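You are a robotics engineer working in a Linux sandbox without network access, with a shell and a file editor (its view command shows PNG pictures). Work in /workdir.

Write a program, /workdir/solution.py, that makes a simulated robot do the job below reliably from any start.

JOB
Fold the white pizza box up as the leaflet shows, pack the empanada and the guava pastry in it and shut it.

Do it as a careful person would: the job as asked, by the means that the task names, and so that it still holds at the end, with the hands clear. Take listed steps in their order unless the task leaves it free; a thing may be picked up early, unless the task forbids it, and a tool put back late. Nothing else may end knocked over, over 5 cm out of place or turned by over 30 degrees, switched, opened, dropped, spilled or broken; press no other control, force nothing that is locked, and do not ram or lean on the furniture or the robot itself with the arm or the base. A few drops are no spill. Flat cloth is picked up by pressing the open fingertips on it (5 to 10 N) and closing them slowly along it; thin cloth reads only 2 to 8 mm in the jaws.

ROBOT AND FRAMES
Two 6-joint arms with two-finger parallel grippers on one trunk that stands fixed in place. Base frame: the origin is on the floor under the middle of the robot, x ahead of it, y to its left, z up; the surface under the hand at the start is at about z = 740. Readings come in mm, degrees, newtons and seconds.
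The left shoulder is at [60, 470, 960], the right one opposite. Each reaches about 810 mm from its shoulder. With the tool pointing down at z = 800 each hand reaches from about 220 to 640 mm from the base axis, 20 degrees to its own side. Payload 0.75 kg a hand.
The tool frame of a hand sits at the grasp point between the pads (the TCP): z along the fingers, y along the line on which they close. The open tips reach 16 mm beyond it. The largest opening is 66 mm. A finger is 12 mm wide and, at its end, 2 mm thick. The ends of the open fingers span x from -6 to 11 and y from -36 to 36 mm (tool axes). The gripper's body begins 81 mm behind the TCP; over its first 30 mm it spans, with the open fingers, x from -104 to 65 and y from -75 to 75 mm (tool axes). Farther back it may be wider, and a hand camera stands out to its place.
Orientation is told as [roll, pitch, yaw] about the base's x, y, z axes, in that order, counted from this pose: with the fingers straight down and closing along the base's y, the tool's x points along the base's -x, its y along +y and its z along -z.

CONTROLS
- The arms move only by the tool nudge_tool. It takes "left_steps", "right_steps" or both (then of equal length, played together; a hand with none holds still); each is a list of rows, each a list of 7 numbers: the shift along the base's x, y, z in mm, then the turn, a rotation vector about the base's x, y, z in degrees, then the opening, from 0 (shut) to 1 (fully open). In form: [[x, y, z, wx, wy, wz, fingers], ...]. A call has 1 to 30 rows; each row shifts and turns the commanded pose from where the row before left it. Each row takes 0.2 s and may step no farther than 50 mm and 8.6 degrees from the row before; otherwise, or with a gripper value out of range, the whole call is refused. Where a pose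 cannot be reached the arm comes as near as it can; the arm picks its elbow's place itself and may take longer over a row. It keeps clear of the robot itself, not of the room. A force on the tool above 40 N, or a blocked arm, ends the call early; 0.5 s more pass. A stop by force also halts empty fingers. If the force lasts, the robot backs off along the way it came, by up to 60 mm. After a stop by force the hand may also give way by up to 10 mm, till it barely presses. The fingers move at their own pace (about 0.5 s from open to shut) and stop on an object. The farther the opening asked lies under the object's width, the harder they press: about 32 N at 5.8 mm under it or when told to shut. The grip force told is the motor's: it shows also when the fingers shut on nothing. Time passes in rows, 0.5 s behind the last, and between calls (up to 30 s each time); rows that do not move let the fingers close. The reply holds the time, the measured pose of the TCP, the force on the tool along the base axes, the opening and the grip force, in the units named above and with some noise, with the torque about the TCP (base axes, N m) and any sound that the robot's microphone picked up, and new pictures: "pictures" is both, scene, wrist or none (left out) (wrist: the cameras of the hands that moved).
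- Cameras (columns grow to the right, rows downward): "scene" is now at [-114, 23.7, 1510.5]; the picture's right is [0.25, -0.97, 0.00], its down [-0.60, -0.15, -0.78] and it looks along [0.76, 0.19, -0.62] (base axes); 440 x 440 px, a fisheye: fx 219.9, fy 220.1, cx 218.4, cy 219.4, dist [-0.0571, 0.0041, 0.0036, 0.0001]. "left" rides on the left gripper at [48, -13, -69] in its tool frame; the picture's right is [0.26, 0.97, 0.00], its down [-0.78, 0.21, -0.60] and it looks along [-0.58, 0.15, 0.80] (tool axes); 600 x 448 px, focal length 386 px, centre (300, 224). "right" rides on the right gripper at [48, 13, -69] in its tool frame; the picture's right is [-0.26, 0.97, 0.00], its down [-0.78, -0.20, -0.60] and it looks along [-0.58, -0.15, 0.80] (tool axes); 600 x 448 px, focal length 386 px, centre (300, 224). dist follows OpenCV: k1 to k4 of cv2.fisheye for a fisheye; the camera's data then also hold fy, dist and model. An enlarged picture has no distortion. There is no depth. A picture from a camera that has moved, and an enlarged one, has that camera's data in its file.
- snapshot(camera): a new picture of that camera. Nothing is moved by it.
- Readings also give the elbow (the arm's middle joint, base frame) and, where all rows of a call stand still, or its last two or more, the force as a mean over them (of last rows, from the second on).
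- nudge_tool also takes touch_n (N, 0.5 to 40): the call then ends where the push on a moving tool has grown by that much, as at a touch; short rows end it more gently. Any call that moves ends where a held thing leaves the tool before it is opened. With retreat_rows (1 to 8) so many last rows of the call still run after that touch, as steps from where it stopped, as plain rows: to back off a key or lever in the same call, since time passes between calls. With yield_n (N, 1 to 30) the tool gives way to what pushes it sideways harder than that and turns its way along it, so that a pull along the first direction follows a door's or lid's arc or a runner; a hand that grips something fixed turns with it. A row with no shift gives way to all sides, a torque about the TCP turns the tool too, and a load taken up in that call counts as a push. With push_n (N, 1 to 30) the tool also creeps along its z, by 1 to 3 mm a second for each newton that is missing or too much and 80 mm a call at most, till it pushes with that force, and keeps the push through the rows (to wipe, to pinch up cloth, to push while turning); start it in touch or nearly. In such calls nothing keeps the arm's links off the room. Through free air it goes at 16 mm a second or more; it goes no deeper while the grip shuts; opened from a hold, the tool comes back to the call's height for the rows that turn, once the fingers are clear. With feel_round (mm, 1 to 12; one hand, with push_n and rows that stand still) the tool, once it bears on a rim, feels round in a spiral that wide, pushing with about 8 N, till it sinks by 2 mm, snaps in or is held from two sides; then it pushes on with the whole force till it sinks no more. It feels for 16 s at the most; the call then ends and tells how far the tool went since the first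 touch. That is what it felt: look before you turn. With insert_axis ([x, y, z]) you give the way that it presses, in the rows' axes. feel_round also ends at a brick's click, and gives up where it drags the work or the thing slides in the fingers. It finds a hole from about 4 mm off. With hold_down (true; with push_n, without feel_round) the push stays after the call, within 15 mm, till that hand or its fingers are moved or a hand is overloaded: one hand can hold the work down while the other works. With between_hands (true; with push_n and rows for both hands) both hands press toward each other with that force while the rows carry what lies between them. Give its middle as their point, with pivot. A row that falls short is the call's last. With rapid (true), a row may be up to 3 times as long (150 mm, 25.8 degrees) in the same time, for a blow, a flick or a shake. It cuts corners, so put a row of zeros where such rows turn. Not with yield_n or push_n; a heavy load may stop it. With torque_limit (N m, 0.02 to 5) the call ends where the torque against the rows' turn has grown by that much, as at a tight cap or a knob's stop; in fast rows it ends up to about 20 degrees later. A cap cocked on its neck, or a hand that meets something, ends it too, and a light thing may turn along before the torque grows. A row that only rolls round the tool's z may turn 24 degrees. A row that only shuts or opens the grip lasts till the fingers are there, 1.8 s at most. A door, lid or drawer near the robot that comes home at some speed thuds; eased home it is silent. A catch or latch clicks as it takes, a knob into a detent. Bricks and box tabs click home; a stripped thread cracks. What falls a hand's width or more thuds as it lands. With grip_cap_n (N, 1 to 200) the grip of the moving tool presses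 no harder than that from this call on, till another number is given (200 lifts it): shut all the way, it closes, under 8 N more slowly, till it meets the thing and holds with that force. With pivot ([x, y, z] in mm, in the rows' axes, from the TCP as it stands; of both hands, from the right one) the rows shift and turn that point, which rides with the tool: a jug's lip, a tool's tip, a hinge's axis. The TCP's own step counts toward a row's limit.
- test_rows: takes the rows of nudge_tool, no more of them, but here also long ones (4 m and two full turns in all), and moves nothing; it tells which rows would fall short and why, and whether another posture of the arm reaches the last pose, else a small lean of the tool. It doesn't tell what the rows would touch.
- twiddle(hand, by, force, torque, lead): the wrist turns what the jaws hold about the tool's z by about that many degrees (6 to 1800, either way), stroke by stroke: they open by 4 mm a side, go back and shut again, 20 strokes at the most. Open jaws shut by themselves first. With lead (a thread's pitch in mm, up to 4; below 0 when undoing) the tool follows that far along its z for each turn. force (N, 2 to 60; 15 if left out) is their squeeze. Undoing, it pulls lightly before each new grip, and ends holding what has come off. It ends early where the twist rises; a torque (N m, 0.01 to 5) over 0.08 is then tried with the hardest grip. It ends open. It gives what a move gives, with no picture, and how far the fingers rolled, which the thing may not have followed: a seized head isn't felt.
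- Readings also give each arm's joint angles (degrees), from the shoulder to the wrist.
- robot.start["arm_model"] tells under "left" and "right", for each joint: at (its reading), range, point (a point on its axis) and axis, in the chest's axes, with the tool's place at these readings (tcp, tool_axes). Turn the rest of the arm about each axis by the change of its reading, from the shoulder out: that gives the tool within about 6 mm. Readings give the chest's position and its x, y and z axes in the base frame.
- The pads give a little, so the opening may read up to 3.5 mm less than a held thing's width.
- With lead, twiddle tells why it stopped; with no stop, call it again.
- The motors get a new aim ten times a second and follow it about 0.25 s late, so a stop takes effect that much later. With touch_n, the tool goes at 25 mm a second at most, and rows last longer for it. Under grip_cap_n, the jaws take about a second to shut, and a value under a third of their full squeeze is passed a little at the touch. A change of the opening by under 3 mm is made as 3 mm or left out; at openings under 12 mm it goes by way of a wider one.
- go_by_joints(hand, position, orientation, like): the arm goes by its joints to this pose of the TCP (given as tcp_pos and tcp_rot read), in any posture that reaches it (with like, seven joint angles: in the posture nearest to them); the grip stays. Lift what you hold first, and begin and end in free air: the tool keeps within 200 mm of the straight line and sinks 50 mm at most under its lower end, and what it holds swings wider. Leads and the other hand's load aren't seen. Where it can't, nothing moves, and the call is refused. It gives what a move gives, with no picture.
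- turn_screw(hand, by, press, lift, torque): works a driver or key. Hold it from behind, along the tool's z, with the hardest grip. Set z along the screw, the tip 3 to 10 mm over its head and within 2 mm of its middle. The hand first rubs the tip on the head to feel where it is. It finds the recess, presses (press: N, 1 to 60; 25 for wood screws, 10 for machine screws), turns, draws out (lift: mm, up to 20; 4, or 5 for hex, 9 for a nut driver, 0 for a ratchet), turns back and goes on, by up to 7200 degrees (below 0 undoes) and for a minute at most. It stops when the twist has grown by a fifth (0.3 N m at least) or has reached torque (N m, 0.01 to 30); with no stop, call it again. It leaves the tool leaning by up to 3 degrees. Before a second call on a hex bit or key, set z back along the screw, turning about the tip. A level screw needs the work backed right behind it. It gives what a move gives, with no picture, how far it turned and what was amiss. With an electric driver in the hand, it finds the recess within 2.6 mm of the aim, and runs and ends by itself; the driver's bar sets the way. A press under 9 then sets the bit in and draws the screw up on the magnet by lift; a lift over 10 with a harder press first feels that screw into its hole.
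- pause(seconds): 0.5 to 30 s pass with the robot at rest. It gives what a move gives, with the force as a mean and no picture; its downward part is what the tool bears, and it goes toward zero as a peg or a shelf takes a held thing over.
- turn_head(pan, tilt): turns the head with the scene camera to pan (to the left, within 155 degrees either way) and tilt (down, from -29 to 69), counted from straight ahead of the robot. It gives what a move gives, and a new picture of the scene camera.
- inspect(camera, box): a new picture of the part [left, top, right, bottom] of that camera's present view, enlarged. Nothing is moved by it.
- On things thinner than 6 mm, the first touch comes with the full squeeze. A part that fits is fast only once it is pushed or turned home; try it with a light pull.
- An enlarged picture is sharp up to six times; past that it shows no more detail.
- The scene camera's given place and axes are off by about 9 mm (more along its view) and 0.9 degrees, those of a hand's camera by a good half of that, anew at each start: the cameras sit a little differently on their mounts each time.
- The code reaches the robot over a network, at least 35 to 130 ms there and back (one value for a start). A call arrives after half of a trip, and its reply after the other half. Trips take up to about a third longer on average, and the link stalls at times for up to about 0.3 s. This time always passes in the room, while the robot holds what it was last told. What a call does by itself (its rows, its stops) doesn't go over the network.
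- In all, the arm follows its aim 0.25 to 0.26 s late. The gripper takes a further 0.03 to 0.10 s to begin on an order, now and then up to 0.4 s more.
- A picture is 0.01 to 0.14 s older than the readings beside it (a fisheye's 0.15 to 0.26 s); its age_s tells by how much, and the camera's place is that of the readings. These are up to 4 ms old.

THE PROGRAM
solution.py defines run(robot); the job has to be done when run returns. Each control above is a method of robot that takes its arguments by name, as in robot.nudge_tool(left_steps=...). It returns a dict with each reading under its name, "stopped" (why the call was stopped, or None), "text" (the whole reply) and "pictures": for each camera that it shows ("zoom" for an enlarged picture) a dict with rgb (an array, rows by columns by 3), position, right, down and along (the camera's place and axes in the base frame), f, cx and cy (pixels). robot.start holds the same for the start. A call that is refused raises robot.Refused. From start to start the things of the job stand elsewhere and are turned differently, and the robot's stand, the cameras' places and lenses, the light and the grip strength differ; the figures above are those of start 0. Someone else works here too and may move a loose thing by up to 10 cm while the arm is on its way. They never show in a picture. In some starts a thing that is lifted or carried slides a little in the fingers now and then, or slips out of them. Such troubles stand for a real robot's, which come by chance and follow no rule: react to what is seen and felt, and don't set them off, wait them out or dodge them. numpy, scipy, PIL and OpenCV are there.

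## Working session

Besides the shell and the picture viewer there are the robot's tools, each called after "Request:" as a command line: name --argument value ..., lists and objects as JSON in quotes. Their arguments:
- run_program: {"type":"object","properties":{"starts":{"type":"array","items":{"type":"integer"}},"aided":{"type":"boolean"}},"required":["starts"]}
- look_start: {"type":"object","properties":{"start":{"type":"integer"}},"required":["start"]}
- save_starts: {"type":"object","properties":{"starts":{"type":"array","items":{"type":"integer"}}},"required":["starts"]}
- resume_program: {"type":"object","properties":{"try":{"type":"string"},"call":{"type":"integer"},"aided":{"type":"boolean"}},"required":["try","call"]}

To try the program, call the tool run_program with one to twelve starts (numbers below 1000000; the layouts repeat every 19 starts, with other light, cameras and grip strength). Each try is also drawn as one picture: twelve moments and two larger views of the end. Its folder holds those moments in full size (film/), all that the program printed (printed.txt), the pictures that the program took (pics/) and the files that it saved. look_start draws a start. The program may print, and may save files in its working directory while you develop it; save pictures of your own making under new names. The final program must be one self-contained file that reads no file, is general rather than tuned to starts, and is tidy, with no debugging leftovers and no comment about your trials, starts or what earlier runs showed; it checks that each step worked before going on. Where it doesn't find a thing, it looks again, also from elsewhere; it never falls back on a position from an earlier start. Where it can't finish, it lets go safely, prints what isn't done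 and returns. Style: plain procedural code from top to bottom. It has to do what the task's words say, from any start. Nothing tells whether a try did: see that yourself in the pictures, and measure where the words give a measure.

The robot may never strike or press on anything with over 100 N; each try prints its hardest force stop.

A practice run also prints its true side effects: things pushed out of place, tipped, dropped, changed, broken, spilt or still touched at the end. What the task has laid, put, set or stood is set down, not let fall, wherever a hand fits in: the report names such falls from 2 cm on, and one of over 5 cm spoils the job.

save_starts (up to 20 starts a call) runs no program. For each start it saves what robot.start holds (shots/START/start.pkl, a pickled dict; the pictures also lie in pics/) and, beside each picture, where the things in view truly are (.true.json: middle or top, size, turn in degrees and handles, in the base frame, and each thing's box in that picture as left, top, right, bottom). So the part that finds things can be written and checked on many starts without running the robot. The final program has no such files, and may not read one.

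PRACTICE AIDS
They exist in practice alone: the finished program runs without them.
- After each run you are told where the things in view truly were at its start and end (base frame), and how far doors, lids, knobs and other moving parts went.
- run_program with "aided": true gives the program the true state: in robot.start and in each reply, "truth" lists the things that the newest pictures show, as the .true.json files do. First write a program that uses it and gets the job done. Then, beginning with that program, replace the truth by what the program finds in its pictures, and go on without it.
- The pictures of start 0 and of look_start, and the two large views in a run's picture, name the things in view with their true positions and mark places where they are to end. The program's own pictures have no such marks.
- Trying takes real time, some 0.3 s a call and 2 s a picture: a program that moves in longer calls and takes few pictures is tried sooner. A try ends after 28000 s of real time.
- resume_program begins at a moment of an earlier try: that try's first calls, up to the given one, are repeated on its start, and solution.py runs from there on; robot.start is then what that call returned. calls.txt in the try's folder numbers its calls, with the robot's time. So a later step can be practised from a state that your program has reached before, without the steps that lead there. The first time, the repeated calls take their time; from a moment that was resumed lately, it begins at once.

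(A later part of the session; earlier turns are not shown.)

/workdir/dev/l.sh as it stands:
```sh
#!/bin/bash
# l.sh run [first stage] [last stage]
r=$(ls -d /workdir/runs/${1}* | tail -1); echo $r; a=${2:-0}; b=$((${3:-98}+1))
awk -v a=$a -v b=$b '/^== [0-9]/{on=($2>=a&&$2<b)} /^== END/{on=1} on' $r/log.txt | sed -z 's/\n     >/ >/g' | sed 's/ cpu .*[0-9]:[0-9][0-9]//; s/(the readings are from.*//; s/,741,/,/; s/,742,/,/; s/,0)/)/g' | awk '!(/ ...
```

Request:
run_program --starts '[9,4,14,1,16,10]' --aided true

```text
start 9: the program ran to its end; ended at 367 s after 190 calls; force stops 2, the hardest at 40 N; side effects: none; picture: runs/082_start9/film.png
truly, at the start (base frame, mm): white pizza box middle [366.0, 150.0, 741.0], turned -13.0 degrees; empanada middle [306.0, -184.0, 755.0], turned -84.0 degrees; white pizza box inside top [367.0, 152.0, 743.0], turned -13.0 degrees; guava pastry middle [406.0, -183.0, 755.0], turned -94.0 degrees; small baking sheet middle [356.0, -184.0, 744.0], turned -90.0 degrees; white pizza box inner wall middle [330.0, -11.0, 741.0], turned to 0.0 degrees (shut 90.0, open 0.0); white pizza box wall top middle [336.0, 16.0, 741.0], turned to -0.0 degrees (shut 90.0, open 0.0); white pizza box front wall middle [342.0, 42.0, 741.0], turned to -0.0 degrees (shut 90.0, open 0.0); white pizza box right front ear middle [444.0, 17.0, 741.0], turned to -0.0 degrees (shut 90.0, open 0.0); white pizza box left side middle [263.0, 174.0, 741.0], turned to 0.0 degrees (shut 90.0, open 0.0); white pizza box left front ear middle [239.0, 64.0, 741.0], turned to -0.0 degrees (shut 90.0, open 0.0); white pizza box back wall middle [391.0, 258.0, 741.0], turned to -0.0 degrees (shut 90.0, open 0.0); white pizza box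 right side middle [469.0, 127.0, 741.0], turned to 0.0 degrees (shut 90.0, open 0.0); white pizza box left back ear middle [288.0, 281.0, 741.0], turned to 0.0 degrees (shut 90.0, open 0.0); white pizza box right back ear middle [494.0, 235.0, 741.0], turned to 0.0 degrees (shut 90.0, open 0.0); white pizza box lid middle [414.0, 361.0, 741.0], turned to 0.0 degrees (shut 90.0, open 0.0)
truly, at the end (base frame, mm): white pizza box middle [340.0, 97.0, 742.0], turned -2.0 degrees; empanada middle [306.0, -184.0, 755.0], turned -84.0 degrees; white pizza box inside top [340.0, 98.0, 743.0], turned -2.0 degrees; guava pastry middle [406.0, -183.0, 755.0], turned -94.0 degrees; small baking sheet middle [356.0, -184.0, 744.0], turned -90.0 degrees; white pizza box lid middle [348.0, 313.0, 741.0], turned to 0.0 degrees (shut 90.0, open 0.0); white pizza box lid flap middle [352.0, 414.0, 742.0], turned to 0.0 degrees (shut 90.0, open 0.0); white pizza box left lid wing middle [253.0, 320.0, 742.0], turned to 0.4 degrees (shut 90.0, open 0.0); white pizza box right lid wing middle [444.0, 312.0, 742.0], turned to 0.4 degrees (shut 90.0, open 0.0); white pizza box left back ear middle [281.0, 198.0, 768.0], turned to 55.4 degrees (shut 90.0, open 0.0); white pizza box right back ear middle [406.0, 193.0, 768.0], turned to 55.0 degrees (shut 90.0, open 0.0); white pizza box back wall middle [344.0, 207.0, 741.0], turned to -0.0 degrees (shut 90.0, open 0.0); white pizza box inner wall middle [335.0, -20.0, 803.0], turned to 9.0 degrees (shut 90.0, open 0.0); white pizza box wall top middle [335.0, -25.0, 777.0], turned to 52.2 degrees (shut 90.0, open 0.0); white pizza box left side middle [255.0, 100.0, 766.0], turned to 83.5 degrees (shut 90.0, open 0.0); white pizza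 box right side middle [424.0, 93.0, 765.0], turned to 82.5 degrees (shut 90.0, open 0.0)
truly, parts that move: white pizza box inner wall turns from 90 (shut) to 0 (open) degrees: 0 at the start, -0.2 to 22.9 on the way, 9 at the end; white pizza box wall top turns from 90 (shut) to 0 (open) degrees: -0 at the start, -0 to 94.8 on the way, 52.2 at the end; white pizza box front wall turns from 90 (shut) to 0 (open) degrees: -0 at the start, -0.2 to 80.8 on the way, 41.9 at the end; white pizza box right front ear turns from 90 (shut) to 0 (open) degrees: -0 at the start, -9.7 to 133.1 on the way, 78.3 at the end; white pizza box left side turns from 90 (shut) to 0 (open) degrees: 0 at the start, 0 to 141.9 on the way, 83.5 at the end; white pizza box left front ear turns from 90 (shut) to 0 (open) degrees: -0 at the start, -15.8 to 125.7 on the way, 79.4 at the end; white pizza box back wall turns from 90 (shut) to 0 (open) degrees: -0 at the start, -0.2 to 0.3 on the way, -0 at the end; white pizza box right side turns from 90 (shut) to 0 (open) degrees: 0 at the start, 0 to 139.2 on the way, 82.5 at the end

start 4: the program ran to its end; ended at 573 s after 288 calls; force stops 1, the hardest at 40 N; side effects: none; picture: runs/082_start4/film.png
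truly, at the start (base frame, mm): white pizza box middle [292.0, 44.0, 741.0], turned 35.0 degrees; empanada middle [334.0, -317.0, 755.0], turned -65.0 degrees; white pizza box inside top [291.0, 45.0, 743.0], turned 35.0 degrees; guava pastry middle [428.0, -285.0, 755.0], turned -75.0 degrees; white pizza box front wall middle [356.0, -47.0, 741.0], turned to -0.0 degrees (shut 90.0, open 0.0); white pizza box wall top middle [371.0, -69.0, 741.0], turned to -0.0 degrees (shut 90.0, open 0.0); white pizza box right front ear middle [443.0, 13.0, 741.0], turned to -0.0 degrees (shut 90.0, open 0.0); white pizza box inner wall middle [387.0, -91.0, 741.0], turned to -0.0 degrees (shut 90.0, open 0.0); white pizza box right side middle [379.0, 105.0, 741.0], turned to -0.0 degrees (shut 90.0, open 0.0); white pizza box left front ear middle [270.0, -109.0, 741.0], turned to -0.0 degrees (shut 90.0, open 0.0); white pizza box left side middle [206.0, -17.0, 741.0], turned to 0.0 degrees (shut 90.0, open 0.0); white pizza box back wall middle [228.0, 135.0, 741.0], turned to -0.0 degrees (shut 90.0, open 0.0); pizza box leaflet middle [629.0, 5.0, 873.0], turned -92.0 degrees; white pizza box right back ear middle [315.0, 195.0, 741.0], turned to 0.0 degrees (shut 90.0, open 0.0); small baking sheet middle [381.0, -301.0, 744.0], turned -71.0 degrees; white pizza box lid middle [168.0, 221.0, 741.0], turned to -0.0 degrees (shut 90.0, open 0.0)
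truly, at the end (base frame, mm): white pizza box middle [326.0, 84.0, 741.0], turned 0.0 degrees; empanada middle [334.0, -317.0, 755.0], turned -65.0 degrees; white pizza box inside top [326.0, 85.0, 743.0], turned 0.0 degrees; guava pastry middle [428.0, -285.0, 755.0], turned -75.0 degrees; small baking sheet middle [381.0, -301.0, 744.0], turned -71.0 degrees; white pizza box lid flap middle [326.0, 357.0, 849.0], turned to 69.3 degrees (shut 90.0, open 0.0); sauce lid middle [430.0, 602.0, 754.0], turned -90.0 degrees; white pizza box lid middle [326.0, 289.0, 790.0], turned to 19.3 degrees (shut 90.0, open 0.0); white pizza box right lid wing middle [404.0, 282.0, 807.0], turned to 87.4 degrees (shut 90.0, open 0.0); white pizza box left lid wing middle [248.0, 282.0, 807.0], turned to 88.5 degrees (shut 90.0, open 0.0); drying board middle [435.0, 640.0, 751.0], turned -90.0 degrees; carrier lid middle [255.0, 660.0, 748.0], turned -90.0 degrees; pot divider middle [485.0, 640.0, 766.0], turned -90.0 degrees; sauce tub middle [430.0, 678.0, 763.0], turned -90.0 degrees; white pizza box wall top middle [326.0, 0.0, 790.0], turned to 79.2 degrees (shut 90.0, open 0.0); white pizza box front wall middle [326.0, -3.0, 766.0], turned to 89.5 degrees (shut 90.0, open 0.0)
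truly, parts that move: white pizza box front wall turns from 90 (shut) to 0 (open) degrees: -0 at the start, -0.2 to 90.7 on the way, 89.5 at the end; white pizza box wall top turns from 90 (shut) to 0 (open) degrees: -0 at the start, -0 to 96.2 on the way, 79.2 at the end; white pizza box right front ear turns from 90 (shut) to 0 (open) degrees: -0 at the start, -11.5 to 133.7 on the way, 89.6 at the end; white pizza box inner wall turns from 90 (shut) to 0 (open) degrees: -0 at the start, -0.4 to 110.8 on the way, 99.8 at the end; white pizza box right side turns from 90 (shut) to 0 (open) degrees: -0 at the start, -0 to 140.1 on the way, 88.7 at the end; white pizza box left front ear turns from 90 (shut) to 0 (open) degrees: -0 at the start, -21.6 to 128.7 on the way, 89.6 at the end; white pizza box left side turns from 90 (shut) to 0 (open) degrees: 0 at the start, 0 to 143.9 on the way, 88.7 at the end; white pizza box back wall turns from 90 (shut) to 0 (open) degrees: -0 at the start, -0.1 to 80.7 on the way, 9.9 at the end

start 14: the program ran to its end; ended at 696 s after 363 calls; force stops 3, the hardest at 47 N; side effects: none; picture: runs/082_start14/film.png
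truly, at the start (base frame, mm): white pizza box middle [499.0, 170.0, 741.0], turned -13.0 degrees; empanada middle [415.0, -122.0, 755.0], turned -108.0 degrees; white pizza box inside top [500.0, 172.0, 743.0], turned -13.0 degrees; guava pastry middle [506.0, -162.0, 755.0], turned -118.0 degrees; white pizza box left side middle [397.0, 194.0, 741.0], turned to 0.0 degrees (shut 90.0, open 0.0); white pizza box left back ear middle [422.0, 301.0, 741.0], turned to 0.0 degrees (shut 90.0, open 0.0); white pizza box left front ear middle [371.0, 85.0, 741.0], turned to -0.0 degrees (shut 90.0, open 0.0); white pizza box back wall middle [525.0, 278.0, 741.0], turned to -0.0 degrees (shut 90.0, open 0.0); white pizza box front wall middle [474.0, 62.0, 741.0], turned to -0.0 degrees (shut 90.0, open 0.0); white pizza box wall top middle [468.0, 35.0, 741.0], turned to -0.0 degrees (shut 90.0, open 0.0); white pizza box left lid wing middle [457.0, 405.0, 741.0], turned to 0.0 degrees (shut 90.0, open 0.0); white pizza box inner wall middle [461.0, 9.0, 741.0], turned to 0.0 degrees (shut 90.0, open 0.0); white pizza box right side middle [602.0, 146.0, 741.0], turned to 0.0 degrees (shut 90.0, open 0.0); small baking sheet middle [460.0, -142.0, 744.0], turned -114.0 degrees; white pizza box lid middle [549.0, 380.0, 741.0], turned to 0.0 degrees (shut 90.0, open 0.0); white pizza box right back ear middle [627.0, 253.0, 741.0], turned to 0.0 degrees (shut 90.0, open 0.0)
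truly, at the end (base frame, mm): white pizza box middle [329.0, 70.0, 741.0], turned 1.0 degrees; empanada middle [296.0, 65.0, 754.0], turned -90.0 degrees; white pizza box inside top [329.0, 72.0, 743.0], turned 1.0 degrees; guava pastry middle [361.0, 63.0, 754.0], turned -90.0 degrees; white pizza box back wall middle [327.0, 158.0, 766.0], turned to 87.4 degrees (shut 90.0, open 0.0); white pizza box right back ear middle [382.0, 155.0, 766.0], turned to 89.4 degrees (shut 90.0, open 0.0); white pizza box left back ear middle [273.0, 153.0, 766.0], turned to 89.4 degrees (shut 90.0, open 0.0); small baking sheet middle [473.0, -159.0, 744.0], turned -113.0 degrees; white pizza box lid middle [329.0, 78.0, 788.0], turned to 93.6 degrees (shut 90.0, open 0.0); white pizza box right lid wing middle [407.0, 76.0, 769.0], turned to 87.8 degrees (shut 90.0, open 0.0); white pizza box right side middle [411.0, 72.0, 766.0], turned to 89.6 degrees (shut 90.0, open 0.0); white pizza box left lid wing middle [251.0, 73.0, 769.0], turned to 88.4 degrees (shut 90.0, open 0.0); white pizza box left side middle [247.0, 69.0, 766.0], turned to 89.6 degrees (shut 90.0, open 0.0); white pizza box wall top middle [330.0, -13.0, 790.0], turned to 81.2 degrees (shut 90.0, open 0.0); white pizza box front wall middle [330.0, -16.0, 766.0], turned to 89.5 degrees (shut 90.0, open 0.0); white pizza box left front ear middle [278.0, -14.0, 766.0], turned to 89.6 degrees (shut 90.0, open 0.0)
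truly, parts that move: white pizza box left side turns from 90 (shut) to 0 (open) degrees: 0 at the start, -5 to 144.6 on the way, 89.6 at the end; white pizza box left back ear turns from 90 (shut) to 0 (open) degrees: 0 at the start, -23.5 to 147.7 on the way, 89.4 at the end; white pizza box left front ear turns from 90 (shut) to 0 (open) degrees: -0 at the start, -23.6 to 126.7 on the way, 89.6 at the end; white pizza box back wall turns from 90 (shut) to 0 (open) degrees: -0 at the start, -0.4 to 90.6 on the way, 87.4 at the end; white pizza box front wall turns from 90 (shut) to 0 (open) degrees: -0 at the start, -2.6 to 90.4 on the way, 89.5 at the end; white pizza box wall top turns from 90 (shut) to 0 (open) degrees: -0 at the start, -0 to 93.7 on the way, 81.2 at the end; white pizza box left lid wing turns from 90 (shut) to 0 (open) degrees: 0 at the start, 0 to 149.6 on the way, 88.4 at the end; white pizza box inner wall turns from 90 (shut) to 0 (open) degrees: 0 at the start, -0.1 to 111.3 on the way, 97.8 at the end

start 1: the program ran to its end; ended at 178 s after 84 calls; force stops 0; side effects: none; picture: runs/082_start1/film.png
truly, at the start (base frame, mm): white pizza box middle [360.0, 139.0, 742.0], turned 0.0 degrees; empanada middle [306.0, -127.0, 755.0], turned -86.0 degrees; white pizza box inside top [360.0, 140.0, 743.0], turned 0.0 degrees; guava pastry middle [406.0, -131.0, 755.0], turned -96.0 degrees; small baking sheet middle [356.0, -129.0, 744.0], turned -92.0 degrees; white pizza box inner wall middle [360.0, -27.0, 742.0], turned to 0.0 degrees (shut 90.0, open 0.0); white pizza box back wall middle [359.0, 249.0, 741.0], turned to 0.0 degrees (shut 90.0, open 0.0); white pizza box wall top middle [360.0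, 0.0, 742.0], turned to -0.0 degrees (shut 90.0, open 0.0); white pizza box left back ear middle [254.0, 248.0, 741.0], turned to 0.0 degrees (shut 90.0, open 0.0); white pizza box front wall middle [360.0, 28.0, 742.0], turned to -0.0 degrees (shut 90.0, open 0.0); white pizza box right back ear middle [465.0, 249.0, 742.0], turned to 0.0 degrees (shut 90.0, open 0.0); white pizza box lid middle [359.0, 355.0, 741.0], turned to 0.0 degrees (shut 90.0, open 0.0); white pizza box left side middle [254.0, 138.0, 742.0], turned to -0.0 degrees (shut 90.0, open 0.0); white pizza box left front ear middle [255.0, 26.0, 742.0], turned to 0.0 degrees (shut 90.0, open 0.0); white pizza box right side middle [465.0, 139.0, 742.0], turned to -0.0 degrees (shut 90.0, open 0.0); white pizza box left lid wing middle [263.0, 358.0, 742.0], turned to 0.0 degrees (shut 90.0, open 0.0)
truly, at the end (base frame, mm): white pizza box middle [399.0, 143.0, 741.0], turned -3.0 degrees; empanada middle [306.0, -127.0, 755.0], turned -86.0 degrees; white pizza box inside top [399.0, 144.0, 743.0], turned -3.0 degrees; guava pastry middle [406.0, -131.0, 755.0], turned -96.0 degrees; white pizza box lid flap middle [414.0, 459.0, 741.0], turned to 0.0 degrees (shut 90.0, open 0.0); white pizza box lid middle [409.0, 359.0, 742.0], turned to -0.0 degrees (shut 90.0, open 0.0); white pizza box left lid wing middle [314.0, 366.0, 742.0], turned to 0.3 degrees (shut 90.0, open 0.0); white pizza box right lid wing middle [505.0, 357.0, 742.0], turned to 0.3 degrees (shut 90.0, open 0.0); white pizza box back wall middle [404.0, 253.0, 742.0], turned to 0.0 degrees (shut 90.0, open 0.0); white pizza box left back ear middle [300.0, 257.0, 748.0], turned to 0.1 degrees (shut 90.0, open 0.0); white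 pizza box right back ear middle [489.0, 249.0, 765.0], turned to -0.2 degrees (shut 90.0, open 0.0); small baking sheet middle [356.0, -129.0, 744.0], turned -92.0 degrees; white pizza box left side middle [295.0, 147.0, 748.0], turned to 15.3 degrees (shut 90.0, open 0.0); white pizza box right side middle [484.0, 139.0, 765.0], turned to 82.5 degrees (shut 90.0, open 0.0); sauce lid middle [480.0, 752.0, 754.0], turned -90.0 degrees; pizza box leaflet middle [679.0, 229.0, 873.0], turned -95.0 degrees
truly, parts that move: white pizza box inner wall turns from 90 (shut) to 0 (open) degrees: 0 at the start, 0 to 0 on the way, 0 at the end; white pizza box back wall turns from 90 (shut) to 0 (open) degrees: 0 at the start, -0.1 to 0.1 on the way, 0 at the end; white pizza box wall top turns from 90 (shut) to 0 (open) degrees: -0 at the start, -0 to 0.7 on the way, 0.6 at the end; white pizza box left back ear turns from 90 (shut) to 0 (open) degrees: 0 at the start, 0 to 0.1 on the way, 0.1 at the end; white pizza box front wall turns from 90 (shut) to 0 (open) degrees: -0 at the start, -0.2 to 0.6 on the way, 0.3 at the end; white pizza box right back ear turns from 90 (shut) to 0 (open) degrees: 0 at the start, -13 to 0.2 on the way, -0.2 at the end; white pizza box lid turns from 90 (shut) to 0 (open) degrees: 0 at the start, -0.1 to 0.3 on the way, -0 at the end; white pizza box left side turns from 90 (shut) to 0 (open) degrees: -0 at the start, -0 to 38.9 on the way, 15.3 at the end

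start 16: the program ran to its end; ended at 608 s after 296 calls; force stops 1, the hardest at 43 N; side effects: none; picture: runs/082_start16/film.png
truly, at the start (base frame, mm): white pizza box middle [435.0, 168.0, 741.0], turned -38.0 degrees; empanada middle [387.0, -218.0, 755.0], turned 7.0 degrees; white pizza box inside top [436.0, 170.0, 743.0], turned -38.0 degrees; guava pastry middle [385.0, -118.0, 755.0], turned -3.0 degrees; small baking sheet middle [386.0, -168.0, 744.0], turned 1.0 degrees; white pizza box left side middle [352.0, 233.0, 741.0], turned to 0.0 degrees (shut 90.0, open 0.0); white pizza box left front ear middle [283.0, 145.0, 741.0], turned to -0.0 degrees (shut 90.0, open 0.0); white pizza box left back ear middle [421.0, 320.0, 741.0], turned to 0.0 degrees (shut 90.0, open 0.0); white pizza box inner wall middle [333.0, 38.0, 741.0], turned to 0.0 degrees (shut 90.0, open 0.0); white pizza box front wall middle [367.0, 81.0, 741.0], turned to -0.0 degrees (shut 90.0, open 0.0); white pizza box back wall middle [504.0, 255.0, 741.0], turned to -0.0 degrees (shut 90.0, open 0.0); white pizza box right front ear middle [449.0, 15.0, 741.0], turned to -0.0 degrees (shut 90.0, open 0.0); white pizza box wall top middle [350.0, 60.0, 741.0], turned to -0.0 degrees (shut 90.0, open 0.0); white pizza box right side middle [518.0, 103.0, 741.0], turned to 0.0 degrees (shut 90.0, open 0.0); white pizza box left lid wing middle [496.0, 400.0, 741.0], turned to 0.0 degrees (shut 90.0, open 0.0); white pizza box right back ear middle [586.0, 190.0, 741.0], turned to 0.0 degrees (shut 90.0, open 0.0)
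truly, at the end (base frame, mm): white pizza box middle [334.0, 55.0, 741.0], turned 2.0 degrees; white pizza box inside top [334.0, 56.0, 743.0], turned 2.0 degrees; guava pastry middle [302.0, 53.0, 754.0], turned 92.0 degrees; small baking sheet middle [386.0, -168.0, 744.0], turned 1.0 degrees; white pizza box back wall middle [331.0, 142.0, 766.0], turned to 87.3 degrees (shut 90.0, open 0.0); white pizza box right back ear middle [385.0, 140.0, 766.0], turned to 89.4 degrees (shut 90.0, open 0.0); white pizza box left back ear middle [276.0, 136.0, 766.0], turned to 89.4 degrees (shut 90.0, open 0.0); white pizza box lid middle [333.0, 62.0, 790.0], turned to 92.1 degrees (shut 90.0, open 0.0); white pizza box wall top middle [337.0, -29.0, 790.0], turned to 80.0 degrees (shut 90.0, open 0.0); white pizza box right lid wing middle [411.0, 61.0, 772.0], turned to 87.7 degrees (shut 90.0, open 0.0); white pizza box front wall middle [337.0, -32.0, 766.0], turned to 89.5 degrees (shut 90.0, open 0.0); white pizza box right side middle [415.0, 57.0, 766.0], turned to 89.5 degrees (shut 90.0, open 0.0); white pizza box left front ear middle [284.0, -31.0, 766.0], turned to 89.6 degrees (shut 90.0, open 0.0); white pizza box inner wall middle [337.0, -25.0, 767.0], turned to 99.0 degrees (shut 90.0, open 0.0); white pizza box left lid wing middle [256.0, 56.0, 772.0], turned to 88.2 degrees (shut 90.0, open 0.0); white pizza box lid flap middle [336.0, -21.0, 771.0], turned to 87.4 degrees (shut 90.0, open 0.0)
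truly, parts that move: white pizza box left side turns from 90 (shut) to 0 (open) degrees: 0 at the start, 0 to 144.6 on the way, 89.6 at the end; white pizza box left front ear turns from 90 (shut) to 0 (open) degrees: -0 at the start, -23.4 to 132.1 on the way, 89.6 at the end; white pizza box left back ear turns from 90 (shut) to 0 (open) degrees: 0 at the start, -23.4 to 151 on the way, 89.4 at the end; white pizza box inner wall turns from 90 (shut) to 0 (open) degrees: 0 at the start, -0.9 to 111.5 on the way, 99 at the end; white pizza box front wall turns from 90 (shut) to 0 (open) degrees: -0 at the start, -0.2 to 91 on the way, 89.5 at the end; white pizza box back wall turns from 90 (shut) to 0 (open) degrees: -0 at the start, -0.7 to 90.7 on the way, 87.3 at the end; white pizza box right front ear turns from 90 (shut) to 0 (open) degrees: -0 at the start, -11 to 134 on the way, 89.6 at the end; white pizza box wall top turns from 90 (shut) to 0 (open) degrees: -0 at the start, -0 to 96.1 on the way, 80 at the end

start 10: the program ran to its end; ended at 81 s after 65 calls; force stops 0; side effects: none; picture: runs/082_start10/film.png
truly, at the start (base frame, mm): white pizza box middle [367.0, 1.0, 741.0], turned 6.0 degrees; empanada middle [392.0, -307.0, 755.0], turned 102.0 degrees; white pizza box inside top [367.0, 3.0, 743.0], turned 6.0 degrees; guava pastry middle [292.0, -318.0, 755.0], turned 92.0 degrees; small baking sheet middle [342.0, -313.0, 744.0], turned 96.0 degrees; white pizza box left side middle [262.0, -11.0, 741.0], turned to 0.0 degrees (shut 90.0, open 0.0); white pizza box left back ear middle [250.0, 99.0, 741.0], turned to 0.0 degrees (shut 90.0, open 0.0); white pizza box back wall middle [355.0, 111.0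, 741.0], turned to -0.0 degrees (shut 90.0, open 0.0); white pizza box left front ear middle [275.0, -123.0, 741.0], turned to -0.0 degrees (shut 90.0, open 0.0); white pizza box left lid wing middle [248.0, 208.0, 741.0], turned to 0.0 degrees (shut 90.0, open 0.0); white pizza box front wall middle [380.0, -109.0, 741.0], turned to -0.0 degrees (shut 90.0, open 0.0); white pizza box lid middle [343.0, 216.0, 741.0], turned to 0.0 degrees (shut 90.0, open 0.0); white pizza box right side middle [472.0, 13.0, 741.0], turned to 0.0 degrees (shut 90.0, open 0.0); white pizza box right back ear middle [460.0, 122.0, 741.0], turned to 0.0 degrees (shut 90.0, open 0.0); white pizza box inner wall middle [386.0, -163.0, 741.0], turned to 0.0 degrees (shut 90.0, open 0.0); white pizza box wall top middle [383.0, -136.0, 741.0], turned to -0.0 degrees (shut 90.0, open 0.0)
truly, at the end (base frame, mm): white pizza box middle [320.0, 135.0, 742.0], turned 1.0 degrees; empanada middle [392.0, -307.0, 755.0], turned 102.0 degrees; white pizza box inside top [320.0, 137.0, 743.0], turned 1.0 degrees; guava pastry middle [292.0, -318.0, 755.0], turned 92.0 degrees; small baking sheet middle [342.0, -313.0, 744.0], turned 96.0 degrees; white pizza box lid flap middle [312.0, 452.0, 742.0], turned to 0.0 degrees (shut 90.0, open 0.0); white pizza box lid middle [315.0, 352.0, 741.0], turned to 0.0 degrees (shut 90.0, open 0.0); white pizza box right lid wing middle [410.0, 357.0, 742.0], turned to 0.3 degrees (shut 90.0, open 0.0); sauce lid middle [380.0, 602.0, 754.0], turned -90.0 degrees; white pizza box left lid wing middle [219.0, 352.0, 742.0], turned to 0.2 degrees (shut 90.0, open 0.0); pot divider middle [435.0, 640.0, 766.0], turned -90.0 degrees; white pizza box back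 wall middle [317.0, 246.0, 742.0], turned to -0.0 degrees (shut 90.0, open 0.0); drying board middle [385.0, 640.0, 751.0], turned -90.0 degrees; white pizza box right back ear middle [423.0, 248.0, 742.0], turned to 0.0 degrees (shut 90.0, open 0.0); sauce tub middle [380.0, 678.0, 763.0], turned -90.0 degrees; white pizza box left back ear middle [212.0, 243.0, 742.0], turned to 0.0 degrees (shut 90.0, open 0.0)
truly, parts that move: white pizza box left side turns from 90 (shut) to 0 (open) degrees: 0 at the start, 0 to 0 on the way, 0 at the end; white pizza box left back ear turns from 90 (shut) to 0 (open) degrees: 0 at the start, 0 to 0 on the way, 0 at the end; white pizza box back wall turns from 90 (shut) to 0 (open) degrees: -0 at the start, -0.1 to -0 on the way, -0 at the end; white pizza box left front ear turns from 90 (shut) to 0 (open) degrees: -0 at the start, -0 to 0.1 on the way, 0.1 at the end; white pizza box left lid wing turns from 90 (shut) to 0 (open) degrees: 0 at the start, 0 to 0.2 on the way, 0.2 at the end; white pizza box front wall turns from 90 (shut) to 0 (open) degrees: -0 at the start, -0.1 to -0 on the way, -0 at the end; white pizza box lid turns from 90 (shut) to 0 (open) degrees: 0 at the start, 0 to 0.3 on the way, 0 at the end; white pizza box right side turns from 90 (shut) to 0 (open) degrees: 0 at the start, 0 to 0.1 on the way, 0.1 at the end
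```

```bash
cd /workdir; for r in runs/082*; do echo $r; grep -E "^(HITCH|FAILED|CRASH|RETRY|== END|bias|rms)" $r/log.txt | cut -c1-170; done
```

```text
runs/082_start1
rms 0.45 [355.7 140.1  -0.1] [-6.4 -0.2 -0.9  0.  -0.  -0.5] (([ 1.1, -0.7,  1. , -1.5, -1.2,  4. ]), ([-1.7,  1.2,  6.2, -0. ,  0.3, -0.2])) (([-0.5,  0.1, -0.3,  2.2,  
bias [-4.   1.4 -0.4]
RETRY fold the near side wall
FAILED fold the near side wall
runs/082_start10
rms 1.18 [319.8 138.5   1.6] [-51.7   4.8  -7.1  -0.8  -1.6   0.1] (([-0.5, -0.4,  0.7,  0.6, -1. ,  2.7]), ([ 3.4,  7.5, -0.5,  0.1, -0.5, -0.3])) (([-0.4,  0. , -0.2,  
HITCH get the blank ready calibrate:17 the blank is not to be seen
RETRY get the blank ready
HITCH get the blank ready calibrate:2 the blank is not to be seen
FAILED get the blank ready
runs/082_start14
rms 0.45 [356.3 182.    0.8] [ 0.5  0.2  6.3 -0.  -1.   0.3] (([-1.3, -0.3,  0.5,  4. , -1.5,  2. ]), ([-3.5, -6. , -9.6,  0. , -0.1, -0.1])) (([-0.9, -0.5,  0.5,  4. , -
bias [3.5 0.2 0.2]
HITCH roll the front wall in creep:4 stopped in row 2 (right hand): the force on the tool passed its limit at 40 N (the readings are from after the stop); the commanded p
RETRY roll the front wall in
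HITCH raise the back wall raise_back:8 stopped in row 3 (left hand): the force on the tool passed its limit at 42 N (the readings are from after the stop); the commanded 
RETRY raise the back wall
HITCH pack the guava pastry pack:10 the pastry is not where it was
RETRY pack the guava pastry
HITCH shut the lid shut_lid:19 stopped in row 22 (left hand): the force on the tool passed its limit at 47 N (the readings are from after the stop); the commanded pose is
RETRY shut the lid
== END call 363 t 695.70 21:49:32
runs/082_start16
rms 0.62 [356.  154.8 -10.1] [ 2.8 -1.4 -6.  -0.9  0.  -0. ] (([ 0. , -0.7,  1.3,  0.7, -0.2,  1.2]), ([-8.7,  2.5,  9.4,  0.3, -0.2,  0.1])) (([ 0.8,  0.7, -0.9, -2.2,  
bias [-5.4  0.6  0.2]
HITCH raise the front wall crease_ridge:8 stopped in row 7 (left hand): the force on the tool passed its limit at 43 N (the readings are from after the stop); the command
RETRY raise the front wall
== END call 296 t 608.40 21:47:00
runs/082_start4
rms 0.47 [324.3 133.2   4.6] [ 0.  -3.2  5.  -0.2 -0.1  0.4] (([ 0.3,  0.1,  0. ,  0.2, -2. , -2.7]), ([ 4. ,  0.7,  0.9, -0. ,  0. , -0.1])) (([ 0.3,  0.1, -0.2,  0.3, -
bias [ 4.3 -0.3  0. ]
HITCH fold the far front ear pin:4 the box has been moved
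RETRY fold the far front ear
HITCH raise the back wall raise_back:8 stopped in row 3 (left hand): the force on the tool passed its limit at 40 N (the readings are from after the stop); the commanded 
RETRY raise the back wall
HITCH pack the empanada pack:10 the empanada is not where it was
RETRY pack the empanada
HITCH pack the empanada pack:10 the empanada is not where it was
FAILED pack the empanada
runs/082_start9
rms 0.52 [331.3 152.9  -5.9] [-11.    1.9   4.4  -0.1  -0.1   0.4] (([ 0.7, -0.3,  0.7, -1. ,  0.3,  2.2]), ([ 0.5, -0.8,  5.9, -0.4, -0.3,  0. ])) (([ 0.8,  0.5, -0.5, -
bias [-5.7  2.1  0.1]
HITCH roll the front wall in creep:4 stopped in row 2 (right hand): the force on the tool passed its limit at 40 N (the readings are from after the stop); the commanded p
RETRY roll the front wall in
HITCH roll the front wall in creep:4 stopped in row 2 (right hand): the force on the tool passed its limit at 40 N (the readings are from after the stop); the commanded p
FAILED roll the front wall in
```

```bash
cd /workdir; dev/l.sh 082_start9 8 8; dev/l.sh 082_start14 8 8 | head -40
```

```text
/workdir/runs/082_start9
== 8 roll the front wall in call 135 t 289.70
136 slide:9 l -1,41,2 e -1,-1,-1 F -1,-0,15 w0/26
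137 drag:9 l 1,40,3 e 2,-1,0 F -4,10,13 w0/26 > FW=35 box=(338,80,-2)
138 drag:12 l -1,35,3 e 3,-0,0 F -2,10,15 w0/26 > box=(336,75,-2)
139 drag:13 l -1,37,3 e -0,-4,1 F 6,-8,2 w0/26
140 slide:11 l 4,264,195 e -0,-2,-1 F -0,-1,-6 w0/26 > box=(335,78,-3)
142 pin:4 l -2,42,2 e -2,-0,-0 F -3,5,28 w0/25 > box=(335,76,-3)
144 roll_front:9 r 2,-144,60 e 2,1,1 F 1,0,3 w50/0
145 creep:4 r 0,-133,59 e 0,-0,-1 F -5,-5,2 w50/0
146 creep:4 r -0,-102,70 e 0,-0,-2 F -6,-7,2 w50/0 > LFE=77 FW=55 WT=56
147 creep:4 r -1,-86,71 e -0,-1,-3 F -6,-9,2 w50/0 > LFE=82 RFE=82 FW=66 WT=59
148 creep:4 r -1,-75,68 e -1,-1,-5 F -5,-10,3 w50/0 > LFE=84 RFE=84 FW=72 WT=65
149 creep:4 r -1,-70,64 e -1,-0,-5 F -5,-8,6 w50/1 > LFE=90 RFE=89 FW=74 WT=71 IW=5
150 creep:4 r -1,-66,59 e -2,2,-5 F -5,-7,7 w50/2 > LS=80 RS=80 LFE=96 RFE=95 FW=76 WT=77
151 creep:4 r -1,-68,51 e -3,-0,-8 F -2,-0,8 w50/2 > LS=88 RS=88 LFE=93 FW=71 WT=93 IW=9
152 creep:4 r -1,-67,49 e -3,-2,-6 F -3,-6,15 w46/2 > LS=90 RS=90 LFE=98 RFE=101 WT=95 IW=13
153 creep:4 r 1,-60,47 e -2,0,1 F -8,-14,19 w38/3 > LFE=110 RFE=110 FW=76 WT=91 IW=16
   text: stopped in row 2 (right hand): the force on the tool passed its limit at 40 N 
154 creep:4 r 3,-63,45 e 0,0,0 F 2,-2,8 w35/16 > LS=92 RS=92 LFE=111 RFE=112 FW=77
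HITCH roll the front wall in creep:4 stopped in row 2 (right hand): the force on the tool passed its limit at 40 N 
155 let_go:6 l -2,41,6 e 0,-3,3 F 0,-0,6 w12/0 > LFE=89 box=(337,79,-2)
156 let_go:7 l -5,67,54 e -1,1,-3 F 6,-6,-6 w12/0 > RFE=110 > RFE=105
159 let_go:6 r 4,-59,47 e 1,2,0 F 3,2,4 w45/0 > LS=88 RS=88 RFE=93 WT=89 IW=11 box=(338,83,-2)
160 let_go:7 r 2,-85,98 e -2,-0,-3 F 6,9,-5 w45/0 > LS=84 RS=82 LFE=79 RFE=78 FW=42 WT=52 IW=6 box=(336,102,-3)
RETRY roll the front wall in
164 slide:9 l -2,43,3 e -2,1,-0 F -2,4,16 w0/25
165 drag:9 l -1,43,3 e 1,0,0 F -4,11,15 w0/26 > FW=39 box=(338,79,-2)
166 drag:12 l -1,37,3 e 2,1,0 F -6,10,14 w0/26 > box=(338,73,-2)
167 drag:13 l -1,41,3 e 1,-2,1 F 5,-7,-4 w0/26 > box=(338,76,-2)
168 slide:11 l 0,264,197 e -0,-1,1 F 0,-0,-6 w0/26
170 pin:4 l -1,44,2 e -1,2,-1 F -5,4,26 w0/26
172 roll_front:9 r -0,-138,65 e -0,-1,1 F -4,-6,2 w50/0
173 creep:4 r -2,-125,63 e -2,-1,-0 F -5,-7,2 w50/0
174 creep:4 r 0,-101,70 e -1,-0,-2 F -5,-7,2 w50/0 > LS=81 RS=80 FW=53 WT=56
175 creep:4 r -0,-86,70 e -1,-1,-3 F -6,-9,2 w50/0 > LFE=83 RFE=82 FW=63 WT=61
176 creep:4 r -0,-75,69 e -1,-1,-4 F -5,-9,2 w50/0 > LS=79 RS=78 LFE=84 RFE=84 FW=70 WT=65
177 creep:4 r -0,-71,64 e -2,-2,-5 F -5,-8,6 w50/0 > RFE=86 WT=73 IW=9
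178 creep:4 r -0,-66,59 e -2,1,-5 F -6,-8,7 w50/1 > LS=81 RS=81 LFE=91 RFE=92 FW=73 WT=77 IW=11
179 creep:4 r -0,-68,53 e -2,-1,-7 F 1,4,10 w50/2 > LS=88 RS=87 LFE=87 FW=68 WT=89 IW=13
180 creep:4 r -1,-66,49 e -2,-2,-5 F -2,-6,15 w46/2 > LS=90 RS=90 LFE=95 RFE=96 WT=92 IW=17
181 creep:4 r 1,-60,46 e -1,0,1 F -8,-17,20 w38/5 > RS=92 LFE=108 RFE=110 FW=74 WT=88 IW=21
   text: stopped in row 2 (right hand): the force on the tool passed its limit at 40 N 
182 creep:4 r 3,-62,45 e 0,0,0 F 3,-0,7 w36/17 > LFE=101 IW=23
HITCH roll the front wall in creep:4 stopped in row 2 (right hand): the force on the tool passed its limit at 40 N 
183 let_go:6 l -1,42,6 e 0,-3,3 F -0,0,7 w11/0 > LFE=89 box=(340,79,-2)
187 let_go:6 r 4,-59,46 e 0,3,0 F 2,2,3 w46/1 > LS=88 RS=88 RFE=96 FW=77 IW=15 box=(340,81,-2)
188 let_go:7 r 3,-85,97 e -1,-1,-3 F 5,9,-4 w46/0 > LS=84 RS=82 LFE=79 RFE=78 FW=42 WT=52 IW=9 box=(340,97,-2)
FAILED roll the front wall in
/workdir/runs/082_start14
== 8 roll the front wall in call 144 t 301.50
145 slide:9 l -1,44,2 e -1,2,-0 F -1,1,13 w0/22 > box=(329,154,-1)
146 drag:9 l -1,46,2 e 1,2,-0 F -3,10,13 w0/22 > FW=38 box=(327,85,-1)
147 drag:12 l -2,38,3 e 1,3,0 F -4,9,12 w0/22 > box=(326,77,-1)
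148 drag:13 l -2,44,2 e -1,0,-0 F 5,-7,-4 w0/22 > box=(325,82,-1)
149 slide:11 l 9,267,197 e -1,2,1 F -0,0,-7 w0/22 > box=(325,84,-1)
151 pin:4 l -2,46,2 e -2,4,-1 F -5,4,22 w0/22 > box=(326,82,-1)
153 roll_front:9 r 0,-140,63 e 0,3,2 F -3,-6,5 w50/0
154 creep:4 r 1,-128,63 e 1,3,2 F -6,-7,3 w50/0
155 creep:4 r -1,-103,71 e -0,1,0 F -5,-8,3 w50/0 > LFE=78 FW=55 WT=59
156 creep:4 r -1,-87,71 e -1,-0,-1 F -6,-9,2 w50/0 > LFE=82 RFE=83 FW=66 WT=62
157 creep:4 r -1,-75,68 e -2,-0,-2 F -6,-10,3 w50/0 > LFE=86 RFE=85 FW=74 WT=66
158 creep:4 r -1,-71,63 e -2,-1,-4 F -6,-8,8 w50/1 > LS=78 LFE=91 RFE=90 WT=74 IW=5
159 creep:4 r -1,-68,59 e -3,-0,-4 F -5,-7,10 w50/2 > LS=82 RS=82 LFE=94 RFE=94 WT=82 IW=7
160 creep:4 r -0,-68,52 e -3,-2,-6 F -4,-5,8 w50/1 > LS=89 RS=88 LFE=91 WT=94 IW=8
161 creep:4 r 1,-65,49 e -2,-2,-5 F -2,-5,16 w46/1 > LS=90 RS=91 LFE=100 RFE=102 FW=76 IW=13
162 creep:4 r 1,-60,46 e -1,0,2 F -9,-16,19 w38/4 > LFE=89 RFE=107 FW=80 WT=92 IW=15
   text: stopped in row 2 (right hand): the force on the tool passed its limit at 40 N 
163 creep:4 r 1,-62,46 e 0,0,0 F 2,1,7 w35/14
HITCH roll the front wall in creep:4 stopped in row 2 (right hand): the force on the tool passed its limit at 40 N 
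164 let_go:6 l -2,44,5 e 0,-3,3 F 2,-3,7 w11/0 > box=(326,85,-1)
168 let_go:6 r 1,-60,47 e -0,1,0 F -3,-4,5 w46/0 > LS=89 RS=89 RFE=96 IW=9 box=(326,90,-1)
169 let_go:7 r 2,-85,98 e 0,-1,-3 F 5,9,-5 w46/0 > LS=85 RS=82 LFE=82 RFE=79 FW=44 WT=54 IW=4 box=(327,109,-1)
RETRY roll the front wall in
173 slide:9 l -1,43,2 e -1,1,-1 F -1,1,12 w0/22
174 drag:9 l 0,44,2 e 1,1,0 F -5,10,15 w0/22 > FW=41 box=(329,81,-1)
175 drag:12 l 1,37,2 e 3,1,0 F -5,9,12 w0/22 > box=(329,74,-1)
176 drag:13 l -1,41,3 e -0,-2,0 F 6,-8,-3 w0/22 > box=(327,78,-1)
177 slide:11 l 8,265,196 e -1,-1,-0 F 0,-1,-7 w0/22
179 pin:4 l -1,45,2 e -1,3,-1 F -4,4,24 w0/22
181 roll_front:9 r 1,-135,65 e 1,-0,-1 F -5,-6,3 w50/0
182 creep:4 r 1,-122,63 e 1,0,-2 F -5,-8,3 w50/0
183 creep:4 r -1,-101,71 e -1,0,-2 F -5,-10,2 w50/0 > LS=83 RS=80 RFE=81 FW=56 WT=56
184 creep:4 r -0,-86,72 e -1,-1,-2 F -6,-9,2 w50/0 > LFE=85 RFE=83 FW=66 WT=60
185 creep:4 r -0,-76,68 e -1,-2,-4 F -5,-10,3 w50/0 > RFE=85 FW=73 WT=66
186 creep:4 r -0,-69,63 e -1,0,-5 F -6,-9,6 w50/0 > LFE=87 RFE=90 FW=76 WT=73 IW=6
187 creep:4 r -0,-67,59 e -1,1,-5 F -6,-8,6 w50/1 > RS=82 RFE=93 WT=79 IW=9
188 creep:4 r -0,-67,53 e -1,1,-7 F -3,-4,10 w50/2 > LS=88 RS=87 WT=88 IW=11
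189 creep:4 r 0,-67,49 e -1,-2,-5 F -1,-5,14 w46/2 > LS=90 RS=90 LFE=89 RFE=91 WT=93 IW=14
```

```bash
cd /workdir; dev/l.sh 082_start1/ 2 2 2>/dev/null | head -3; awk '/^== 2/{on=1} on' runs/082_start1/log.txt | sed -z 's/\n     >/ >/g' | cut -c1-150; cat runs/082_start10/log.txt | cut -c1-200 | tail -22
```

```text
/workdir/runs/082_start1/zoom_084.pkl
== 2 fold the near side wall call 35 t 70.90 cpu 2.91 21:25:27
37 slide:9 l -2,132,4 e -2,2,1 F -2,1,17 w0/26
37 slide:9 r 0,-132,1 e 0,-2,-2 F -1,-2,15 w0/23
38 drag:9 l -6,129,4 e -4,-2,0 F -13,4,14 w0/26
38 drag:9 r 7,-137,1 e 7,-5,0 F -10,-8,11 w0/23 > box=(379,150,742,-7,0)
39 drag:12 l 4,131,4 e -3,-3,0 F -14,4,14 w0/26
39 drag:12 r 9,-134,1 e 10,-7,0 F -9,-12,12 w0/23 > box=(385,152,742,-9,0)
40 drag:13 l -1,131,4 e 2,-1,0 F 12,-6,3 w0/26
40 drag:13 r 6,-135,2 e 5,-3,1 F 11,12,-1 w0/23 > box=(381,151,742,-9,0)
41 slide:11 l -71,347,182 e -3,1,1 F 10,-2,-0 w0/26
41 slide:11 r -76,-517,157 e 3,3,3 F 9,4,-3 w0/23
43 slide:9 l 1,129,4 e 1,-1,1 F 5,-1,18 w0/26
43 slide:9 r -1,-132,1 e -1,-2,-2 F -1,-1,11 w0/23
44 drag:9 l 1,130,4 e 1,1,0 F -8,5,11 w0/26
44 drag:9 r -3,-131,1 e -2,1,0 F -15,-10,13 w0/23 > box=(403,150,742,-3,0)
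45 drag:12 l 4,128,4 e -1,1,0 F -11,6,12 w0/26
45 drag:12 r 5,-132,1 e -2,1,0 F -15,-10,12 w0/24 > box=(409,149,742,-2,0)
46 drag:13 l 1,129,4 e 0,-0,1 F 12,-6,1 w0/26
46 drag:13 r 1,-133,2 e 2,-1,0 F 11,12,-1 w0/23 > box=(407,149,742,-1,0)
47 slide:11 l -69,345,183 e -1,-1,2 F 10,-1,-2 w0/26
47 slide:11 r -76,-518,156 e 2,2,2 F 9,5,-2 w0/22
49 pin:4 r 6,-49,2 e 1,-1,-1 F -8,-9,26 w0/23
51 scoop:3 l -139,12,20 e -1,-0,0 F 1,0,4 w66/0
52 scoop:4 l -139,12,1 e -1,-0,1 F 3,-3,16 w66/0
53 scoop:5 l -128,13,2 e -4,1,1 F -25,10,10 w66/1
53 scoop:5 r 6,-49,2 e 1,-0,-1 F 1,-11,29 w0/22
54 scoop:7 l -120,16,18 e -4,4,-5 F -17,4,-8 w66/0 > LS=20 box=(413,149,741,-3,0)
55 scoop:8 l -136,10,2 e 1,-2,1 F -2,0,10 w66/0 > LS=4
56 scoop:9 l -129,10,2 e -2,-2,1 F -8,6,4 w66/0
57 fold_wall:8 l -108,13,32 e 4,1,2 F -1,1,-7 w66/0 > LS=6
58 fold_wall:13 l -52,15,18 e 1,3,-4 F -4,4,4 w33/0
58 fold_wall:13 r 8,-50,2 e 4,-1,-1 F 7,6,23 w0/23
60 fold_wall:15 l -115,11,68 e -3,-1,-2 F 4,-4,-6 w33/0
61 fold_wall:16 l -44,288,177 e -1,-3,2 F 2,-1,-7 w33/0
61 fold_wall:16 r -64,-521,155 e -0,1,1 F 10,5,-3 w0/22 > box=(407,141,741,-4,0)
RETRY fold the near side wall
65 slide:9 l -3,130,4 e -3,0,1 F -4,0,15 w0/26
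65 slide:9 r 1,-132,1 e 1,-2,-2 F -7,-11,13 w0/23
66 drag:9 l -5,129,4 e -2,-1,0 F 10,-8,2 w0/26
66 drag:9 r 5,-134,1 e 5,-2,0 F -12,-13,12 w0/22 > box=(404,147,742,-2,0)
67 drag:12 l -8,133,4 e -3,-2,-0 F 9,-8,2 w0/25
67 drag:12 r 7,-131,1 e 5,-3,0 F -10,-15,13 w0/23 > box=(403,150,742,-1,0)
68 drag:13 l -8,132,4 e -5,2,-0 F -11,9,15 w0/26
68 drag:13 r 4,-132,1 e 3,1,0 F 10,12,0 w0/23
69 slide:11 l -71,345,184 e -2,-1,3 F 9,-1,-1 w0/26
69 slide:11 r -75,-520,157 e 3,0,3 F 10,4,-2 w0/23
71 pin:4 r 7,-49,2 e 2,-1,-1 F 3,1,24 w0/22
73 scoop:3 l -139,12,21 e -1,-0,1 F 2,-0,4 w66/0
74 scoop:4 l -138,10,1 e 0,-2,1 F -2,3,9 w66/0
75 scoop:5 l -126,14,1 e -3,2,1 F -23,9,5 w66/0
75 scoop:5 r 8,-49,2 e 3,-1,-1 F 12,3,23 w0/23 > box=(405,150,741,-2,0)
76 scoop:7 l -116,14,27 e -1,2,4 F -16,5,-3 w66/0 > LS=39
77 scoop:8 l -138,11,2 e -1,-1,1 F -2,0,7 w66/0 > LS=15
78 scoop:9 l -133,10,2 e -6,-2,1 F -15,8,15 w66/0
79 fold_wall:8 l -112,12,34 e 4,0,4 F -1,-0,-7 w66/0
80 fold_wall:13 l -57,15,18 e 0,3,-3 F -5,6,4 w33/0
80 fold_wall:13 r 8,-49,2 e 3,-1,-1 F 1,-1,24 w0/23
82 fold_wall:15 l -114,11,72 e -2,-1,2 F 0,1,-7 w33/0
83 fold_wall:16 l -37,289,178 e -2,-2,3 F 1,-0,-7 w33/0
83 fold_wall:16 r -63,-521,153 e -1,2,-1 F 10,4,-4 w0/23 > box=(399,143,741,-3,0)
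FAILED fold the near side wall
26 calibrate:5 r -27,-169,143 e 2,1,0 F 5,12,-0 w66/0
left 1.00 0.97 322
right 1.00 0.95 359
rms 1.18 [319.8 138.5   1.6] [-51.7   4.8  -7.1  -0.8  -1.6   0.1] (([-0.5, -0.4,  0.7,  0.6, -1. ,  2.7]), ([ 3.4,  7.5, -0.5,  0.1, -0.5, -0.3])) (([-0.4,  0. , -0.2,  2.2, -0.7,  0.2]), ([ 2.1,  3.
27 calibrate:17 l 76,282,197 e -1,0,-0 F -8,-0,-3 w66/0
27 calibrate:17 r -6,-506,171 e -2,2,1 F 8,3,-2 w66/0
HITCH get the blank ready calibrate:17 the blank is not to be seen
34 let_go:6 l 82,281,199 e 0,-0,2 F -8,1,-3 w66/0
35 let_go:7 l 69,288,259 e -0,2,3 F 0,-1,-7 w66/0
38 let_go:6 r 19,-510,172 e -0,-0,0 F 7,2,-3 w66/0
39 let_go:7 r 18,-510,233 e -0,0,2 F 2,1,-6 w66/0
40 let_go:8 r 23,-511,170 e 1,0,-0 F 0,0,4 w66/0
RETRY get the blank ready
51 calibrate:2 l 32,299,191 e 0,0,1 F 2,-1,5 w66/0
51 calibrate:2 r 22,-512,171 e 0,-1,1 F 0,-0,5 w66/0
HITCH get the blank ready calibrate:2 the blank is not to be seen
58 let_go:6 l 32,300,189 e -0,0,-0 F -1,-0,1 w66/0
59 let_go:7 l 31,300,251 e -1,1,2 F -1,1,-7 w66/0
62 let_go:6 r 22,-511,169 e -0,0,-0 F -2,-1,2 w66/0
63 let_go:7 r 21,-511,230 e -0,-1,2 F 1,1,-6 w66/0
64 let_go:8 r 21,-513,171 e -1,-2,1 F 0,0,5 w66/0
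FAILED get the blank ready
```

```bash
cd /workdir; for s in 4 16; do dev/l.sh 082_start$s 8 8 | grep -E "creep|seat|text|roll_front" | cut -c1-120| tail -15; done; dev/l.sh 082_start14 8 8 | tail -13 | cut -c1-120
```

```text
172 creep:4 r 0,-67,49 e -1,-4,-5 F -0,-4,14 w46/1 > WT=94 IW=13
173 creep:4 r 2,-59,44 e 0,-1,-1 F -7,-12,15 w39/8 > LS=92 RS=92 LFE=99 RFE=99 FW=79 WT=85 IW=27
174 creep:4 r 2,-59,35 e 2,1,2 F -5,-9,12 w31/6 > LS=89 LFE=90 FW=89 WT=50 IW=82
175 creep:4 r 1,-62,31 e 3,4,7 F -5,-8,14 w26/8 > LFE=94 FW=91 WT=46 IW=95
   text: stopped in row 2 (right hand): the held thing left the tool; the commanded pose is now the measured one
177 creep:4 l -1,44,2 e -0,1,-1 F -11,13,28 w0/20
177 creep:4 r -2,-71,15 e 0,3,0 F -4,-8,7 w17/4 > RS=88 LFE=90 RFE=90 FW=89 WT=78 IW=90
177 creep:4 r -2,-71,15 e 0,3,0 F -4,-8,7 w17/4
178 seat:1 r -1,-80,11 e -1,0,-1 F -7,-14,4 w28/1 > WT=80 IW=82
179 seat:2 r -2,-85,10 e -2,-2,-2 F 8,14,0 w9/27 > FW=90 WT=69 IW=111 box=(327,79,0)
184 seat:1 r -0,-81,9 e -0,-1,-3 F -8,-16,3 w28/0
185 seat:2 r 1,-86,9 e 1,-3,-3 F 9,15,-0 w9/26
   text: heard: click, click
189 roll_front:19 r -1,-85,11 e -1,-2,-5 F 9,15,-4 w33/0 > IW=100
190 roll_front:20 r -2,-453,153 e 0,-0,-1 F 9,3,-3 w33/0
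163 creep:4 r -0,-71,64 e -2,-1,-4 F -5,-7,7 w50/1 > LFE=88 RFE=88 WT=73 IW=5
164 creep:4 r -0,-68,58 e -2,-0,-5 F -7,-7,9 w50/1 > LS=83 RS=82 LFE=92 RFE=93 FW=74 WT=81 IW=7
165 creep:4 r -0,-67,49 e -2,-1,-10 F -4,-7,8 w50/1 > LS=90 RS=90 LFE=88 FW=72 WT=96 IW=9
166 creep:4 r -0,-67,48 e -2,-3,-7 F -0,-3,13 w46/2 > IW=12
167 creep:4 r 1,-61,46 e -1,-2,-1 F -7,-15,17 w38/3 > RS=91 LFE=105 RFE=105 FW=77 WT=91 IW=17
168 creep:4 r 2,-59,40 e 0,0,6 F -9,-17,20 w32/11 > LFE=89 FW=87 WT=43 IW=77
169 creep:4 r 2,-61,38 e 2,4,17 F -12,-24,24 w28/30 > LS=88 LFE=100 FW=91 WT=27 IW=95
170 creep:4 r 2,-64,38 e 3,10,28 F -11,-23,28 w27/27 > WT=31 IW=93
171 seat:1 r -0,-79,12 e -0,1,-0 F -8,-14,3 w28/0 > RS=89 LFE=90 RFE=90 FW=88 WT=82 IW=79
172 seat:2 r 1,-83,12 e 1,-0,0 F 8,16,-4 w9/33 > FW=90 WT=69 IW=112
177 seat:1 r 0,-81,9 e 0,-1,-3 F -7,-16,2 w27/0
   text: heard: click, click
178 seat:2 r 1,-83,9 e 1,-0,-3 F 8,16,1 w9/34
179 roll_front:19 r 1,-83,12 e 1,-0,-4 F 9,16,-4 w33/0
180 roll_front:20 r 12,-450,155 e -0,3,1 F 8,3,-3 w33/0
192 creep:4 r -3,-63,26 e -3,-1,-8 F 7,11,-4 w30/1 > LS=89 RS=89 LFE=89 RFE=89 FW=87 WT=83 IW=62 box=(328,76,-2)
192 creep:4 r -3,-63,26 e -3,-1,-8 F 7,11,-4 w30/1
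193 creep:4 r -2,-66,20 e -5,-2,-10 F -5,-7,5 w24/1 > WT=89 IW=66
194 creep:4 r -2,-71,19 e -6,-2,-9 F -7,-13,3 w20/12 > WT=93
195 seat:1 r -1,-79,12 e -1,1,0 F -5,-8,4 w28/0
196 seat:2 r -1,-85,12 e -1,-2,0 F 5,12,1 w9/29 > FW=90 WT=69 IW=111 box=(328,74,-2)
197 <genexpr>:0 r -1,-85,13 e -1,-0,1 F 6,11,2 w9/13
198 <genexpr>:0 r -1,-86,12 e -1,-1,0 F 1,1,14 w9/12 > WT=76 IW=104
   text: heard: click, click
199 <genexpr>:0 r -1,-86,9 e -1,-1,-3 F -0,-1,14 w9/9 > WT=80 IW=100
200 roll_front:19 r -1,-86,10 e -1,-3,-6 F 8,15,-5 w33/0
201 roll_front:20 r 6,-448,153 e -1,0,-1 F 8,4,-3 w33/0
== END call 363 t 695.70 21:49:32
```

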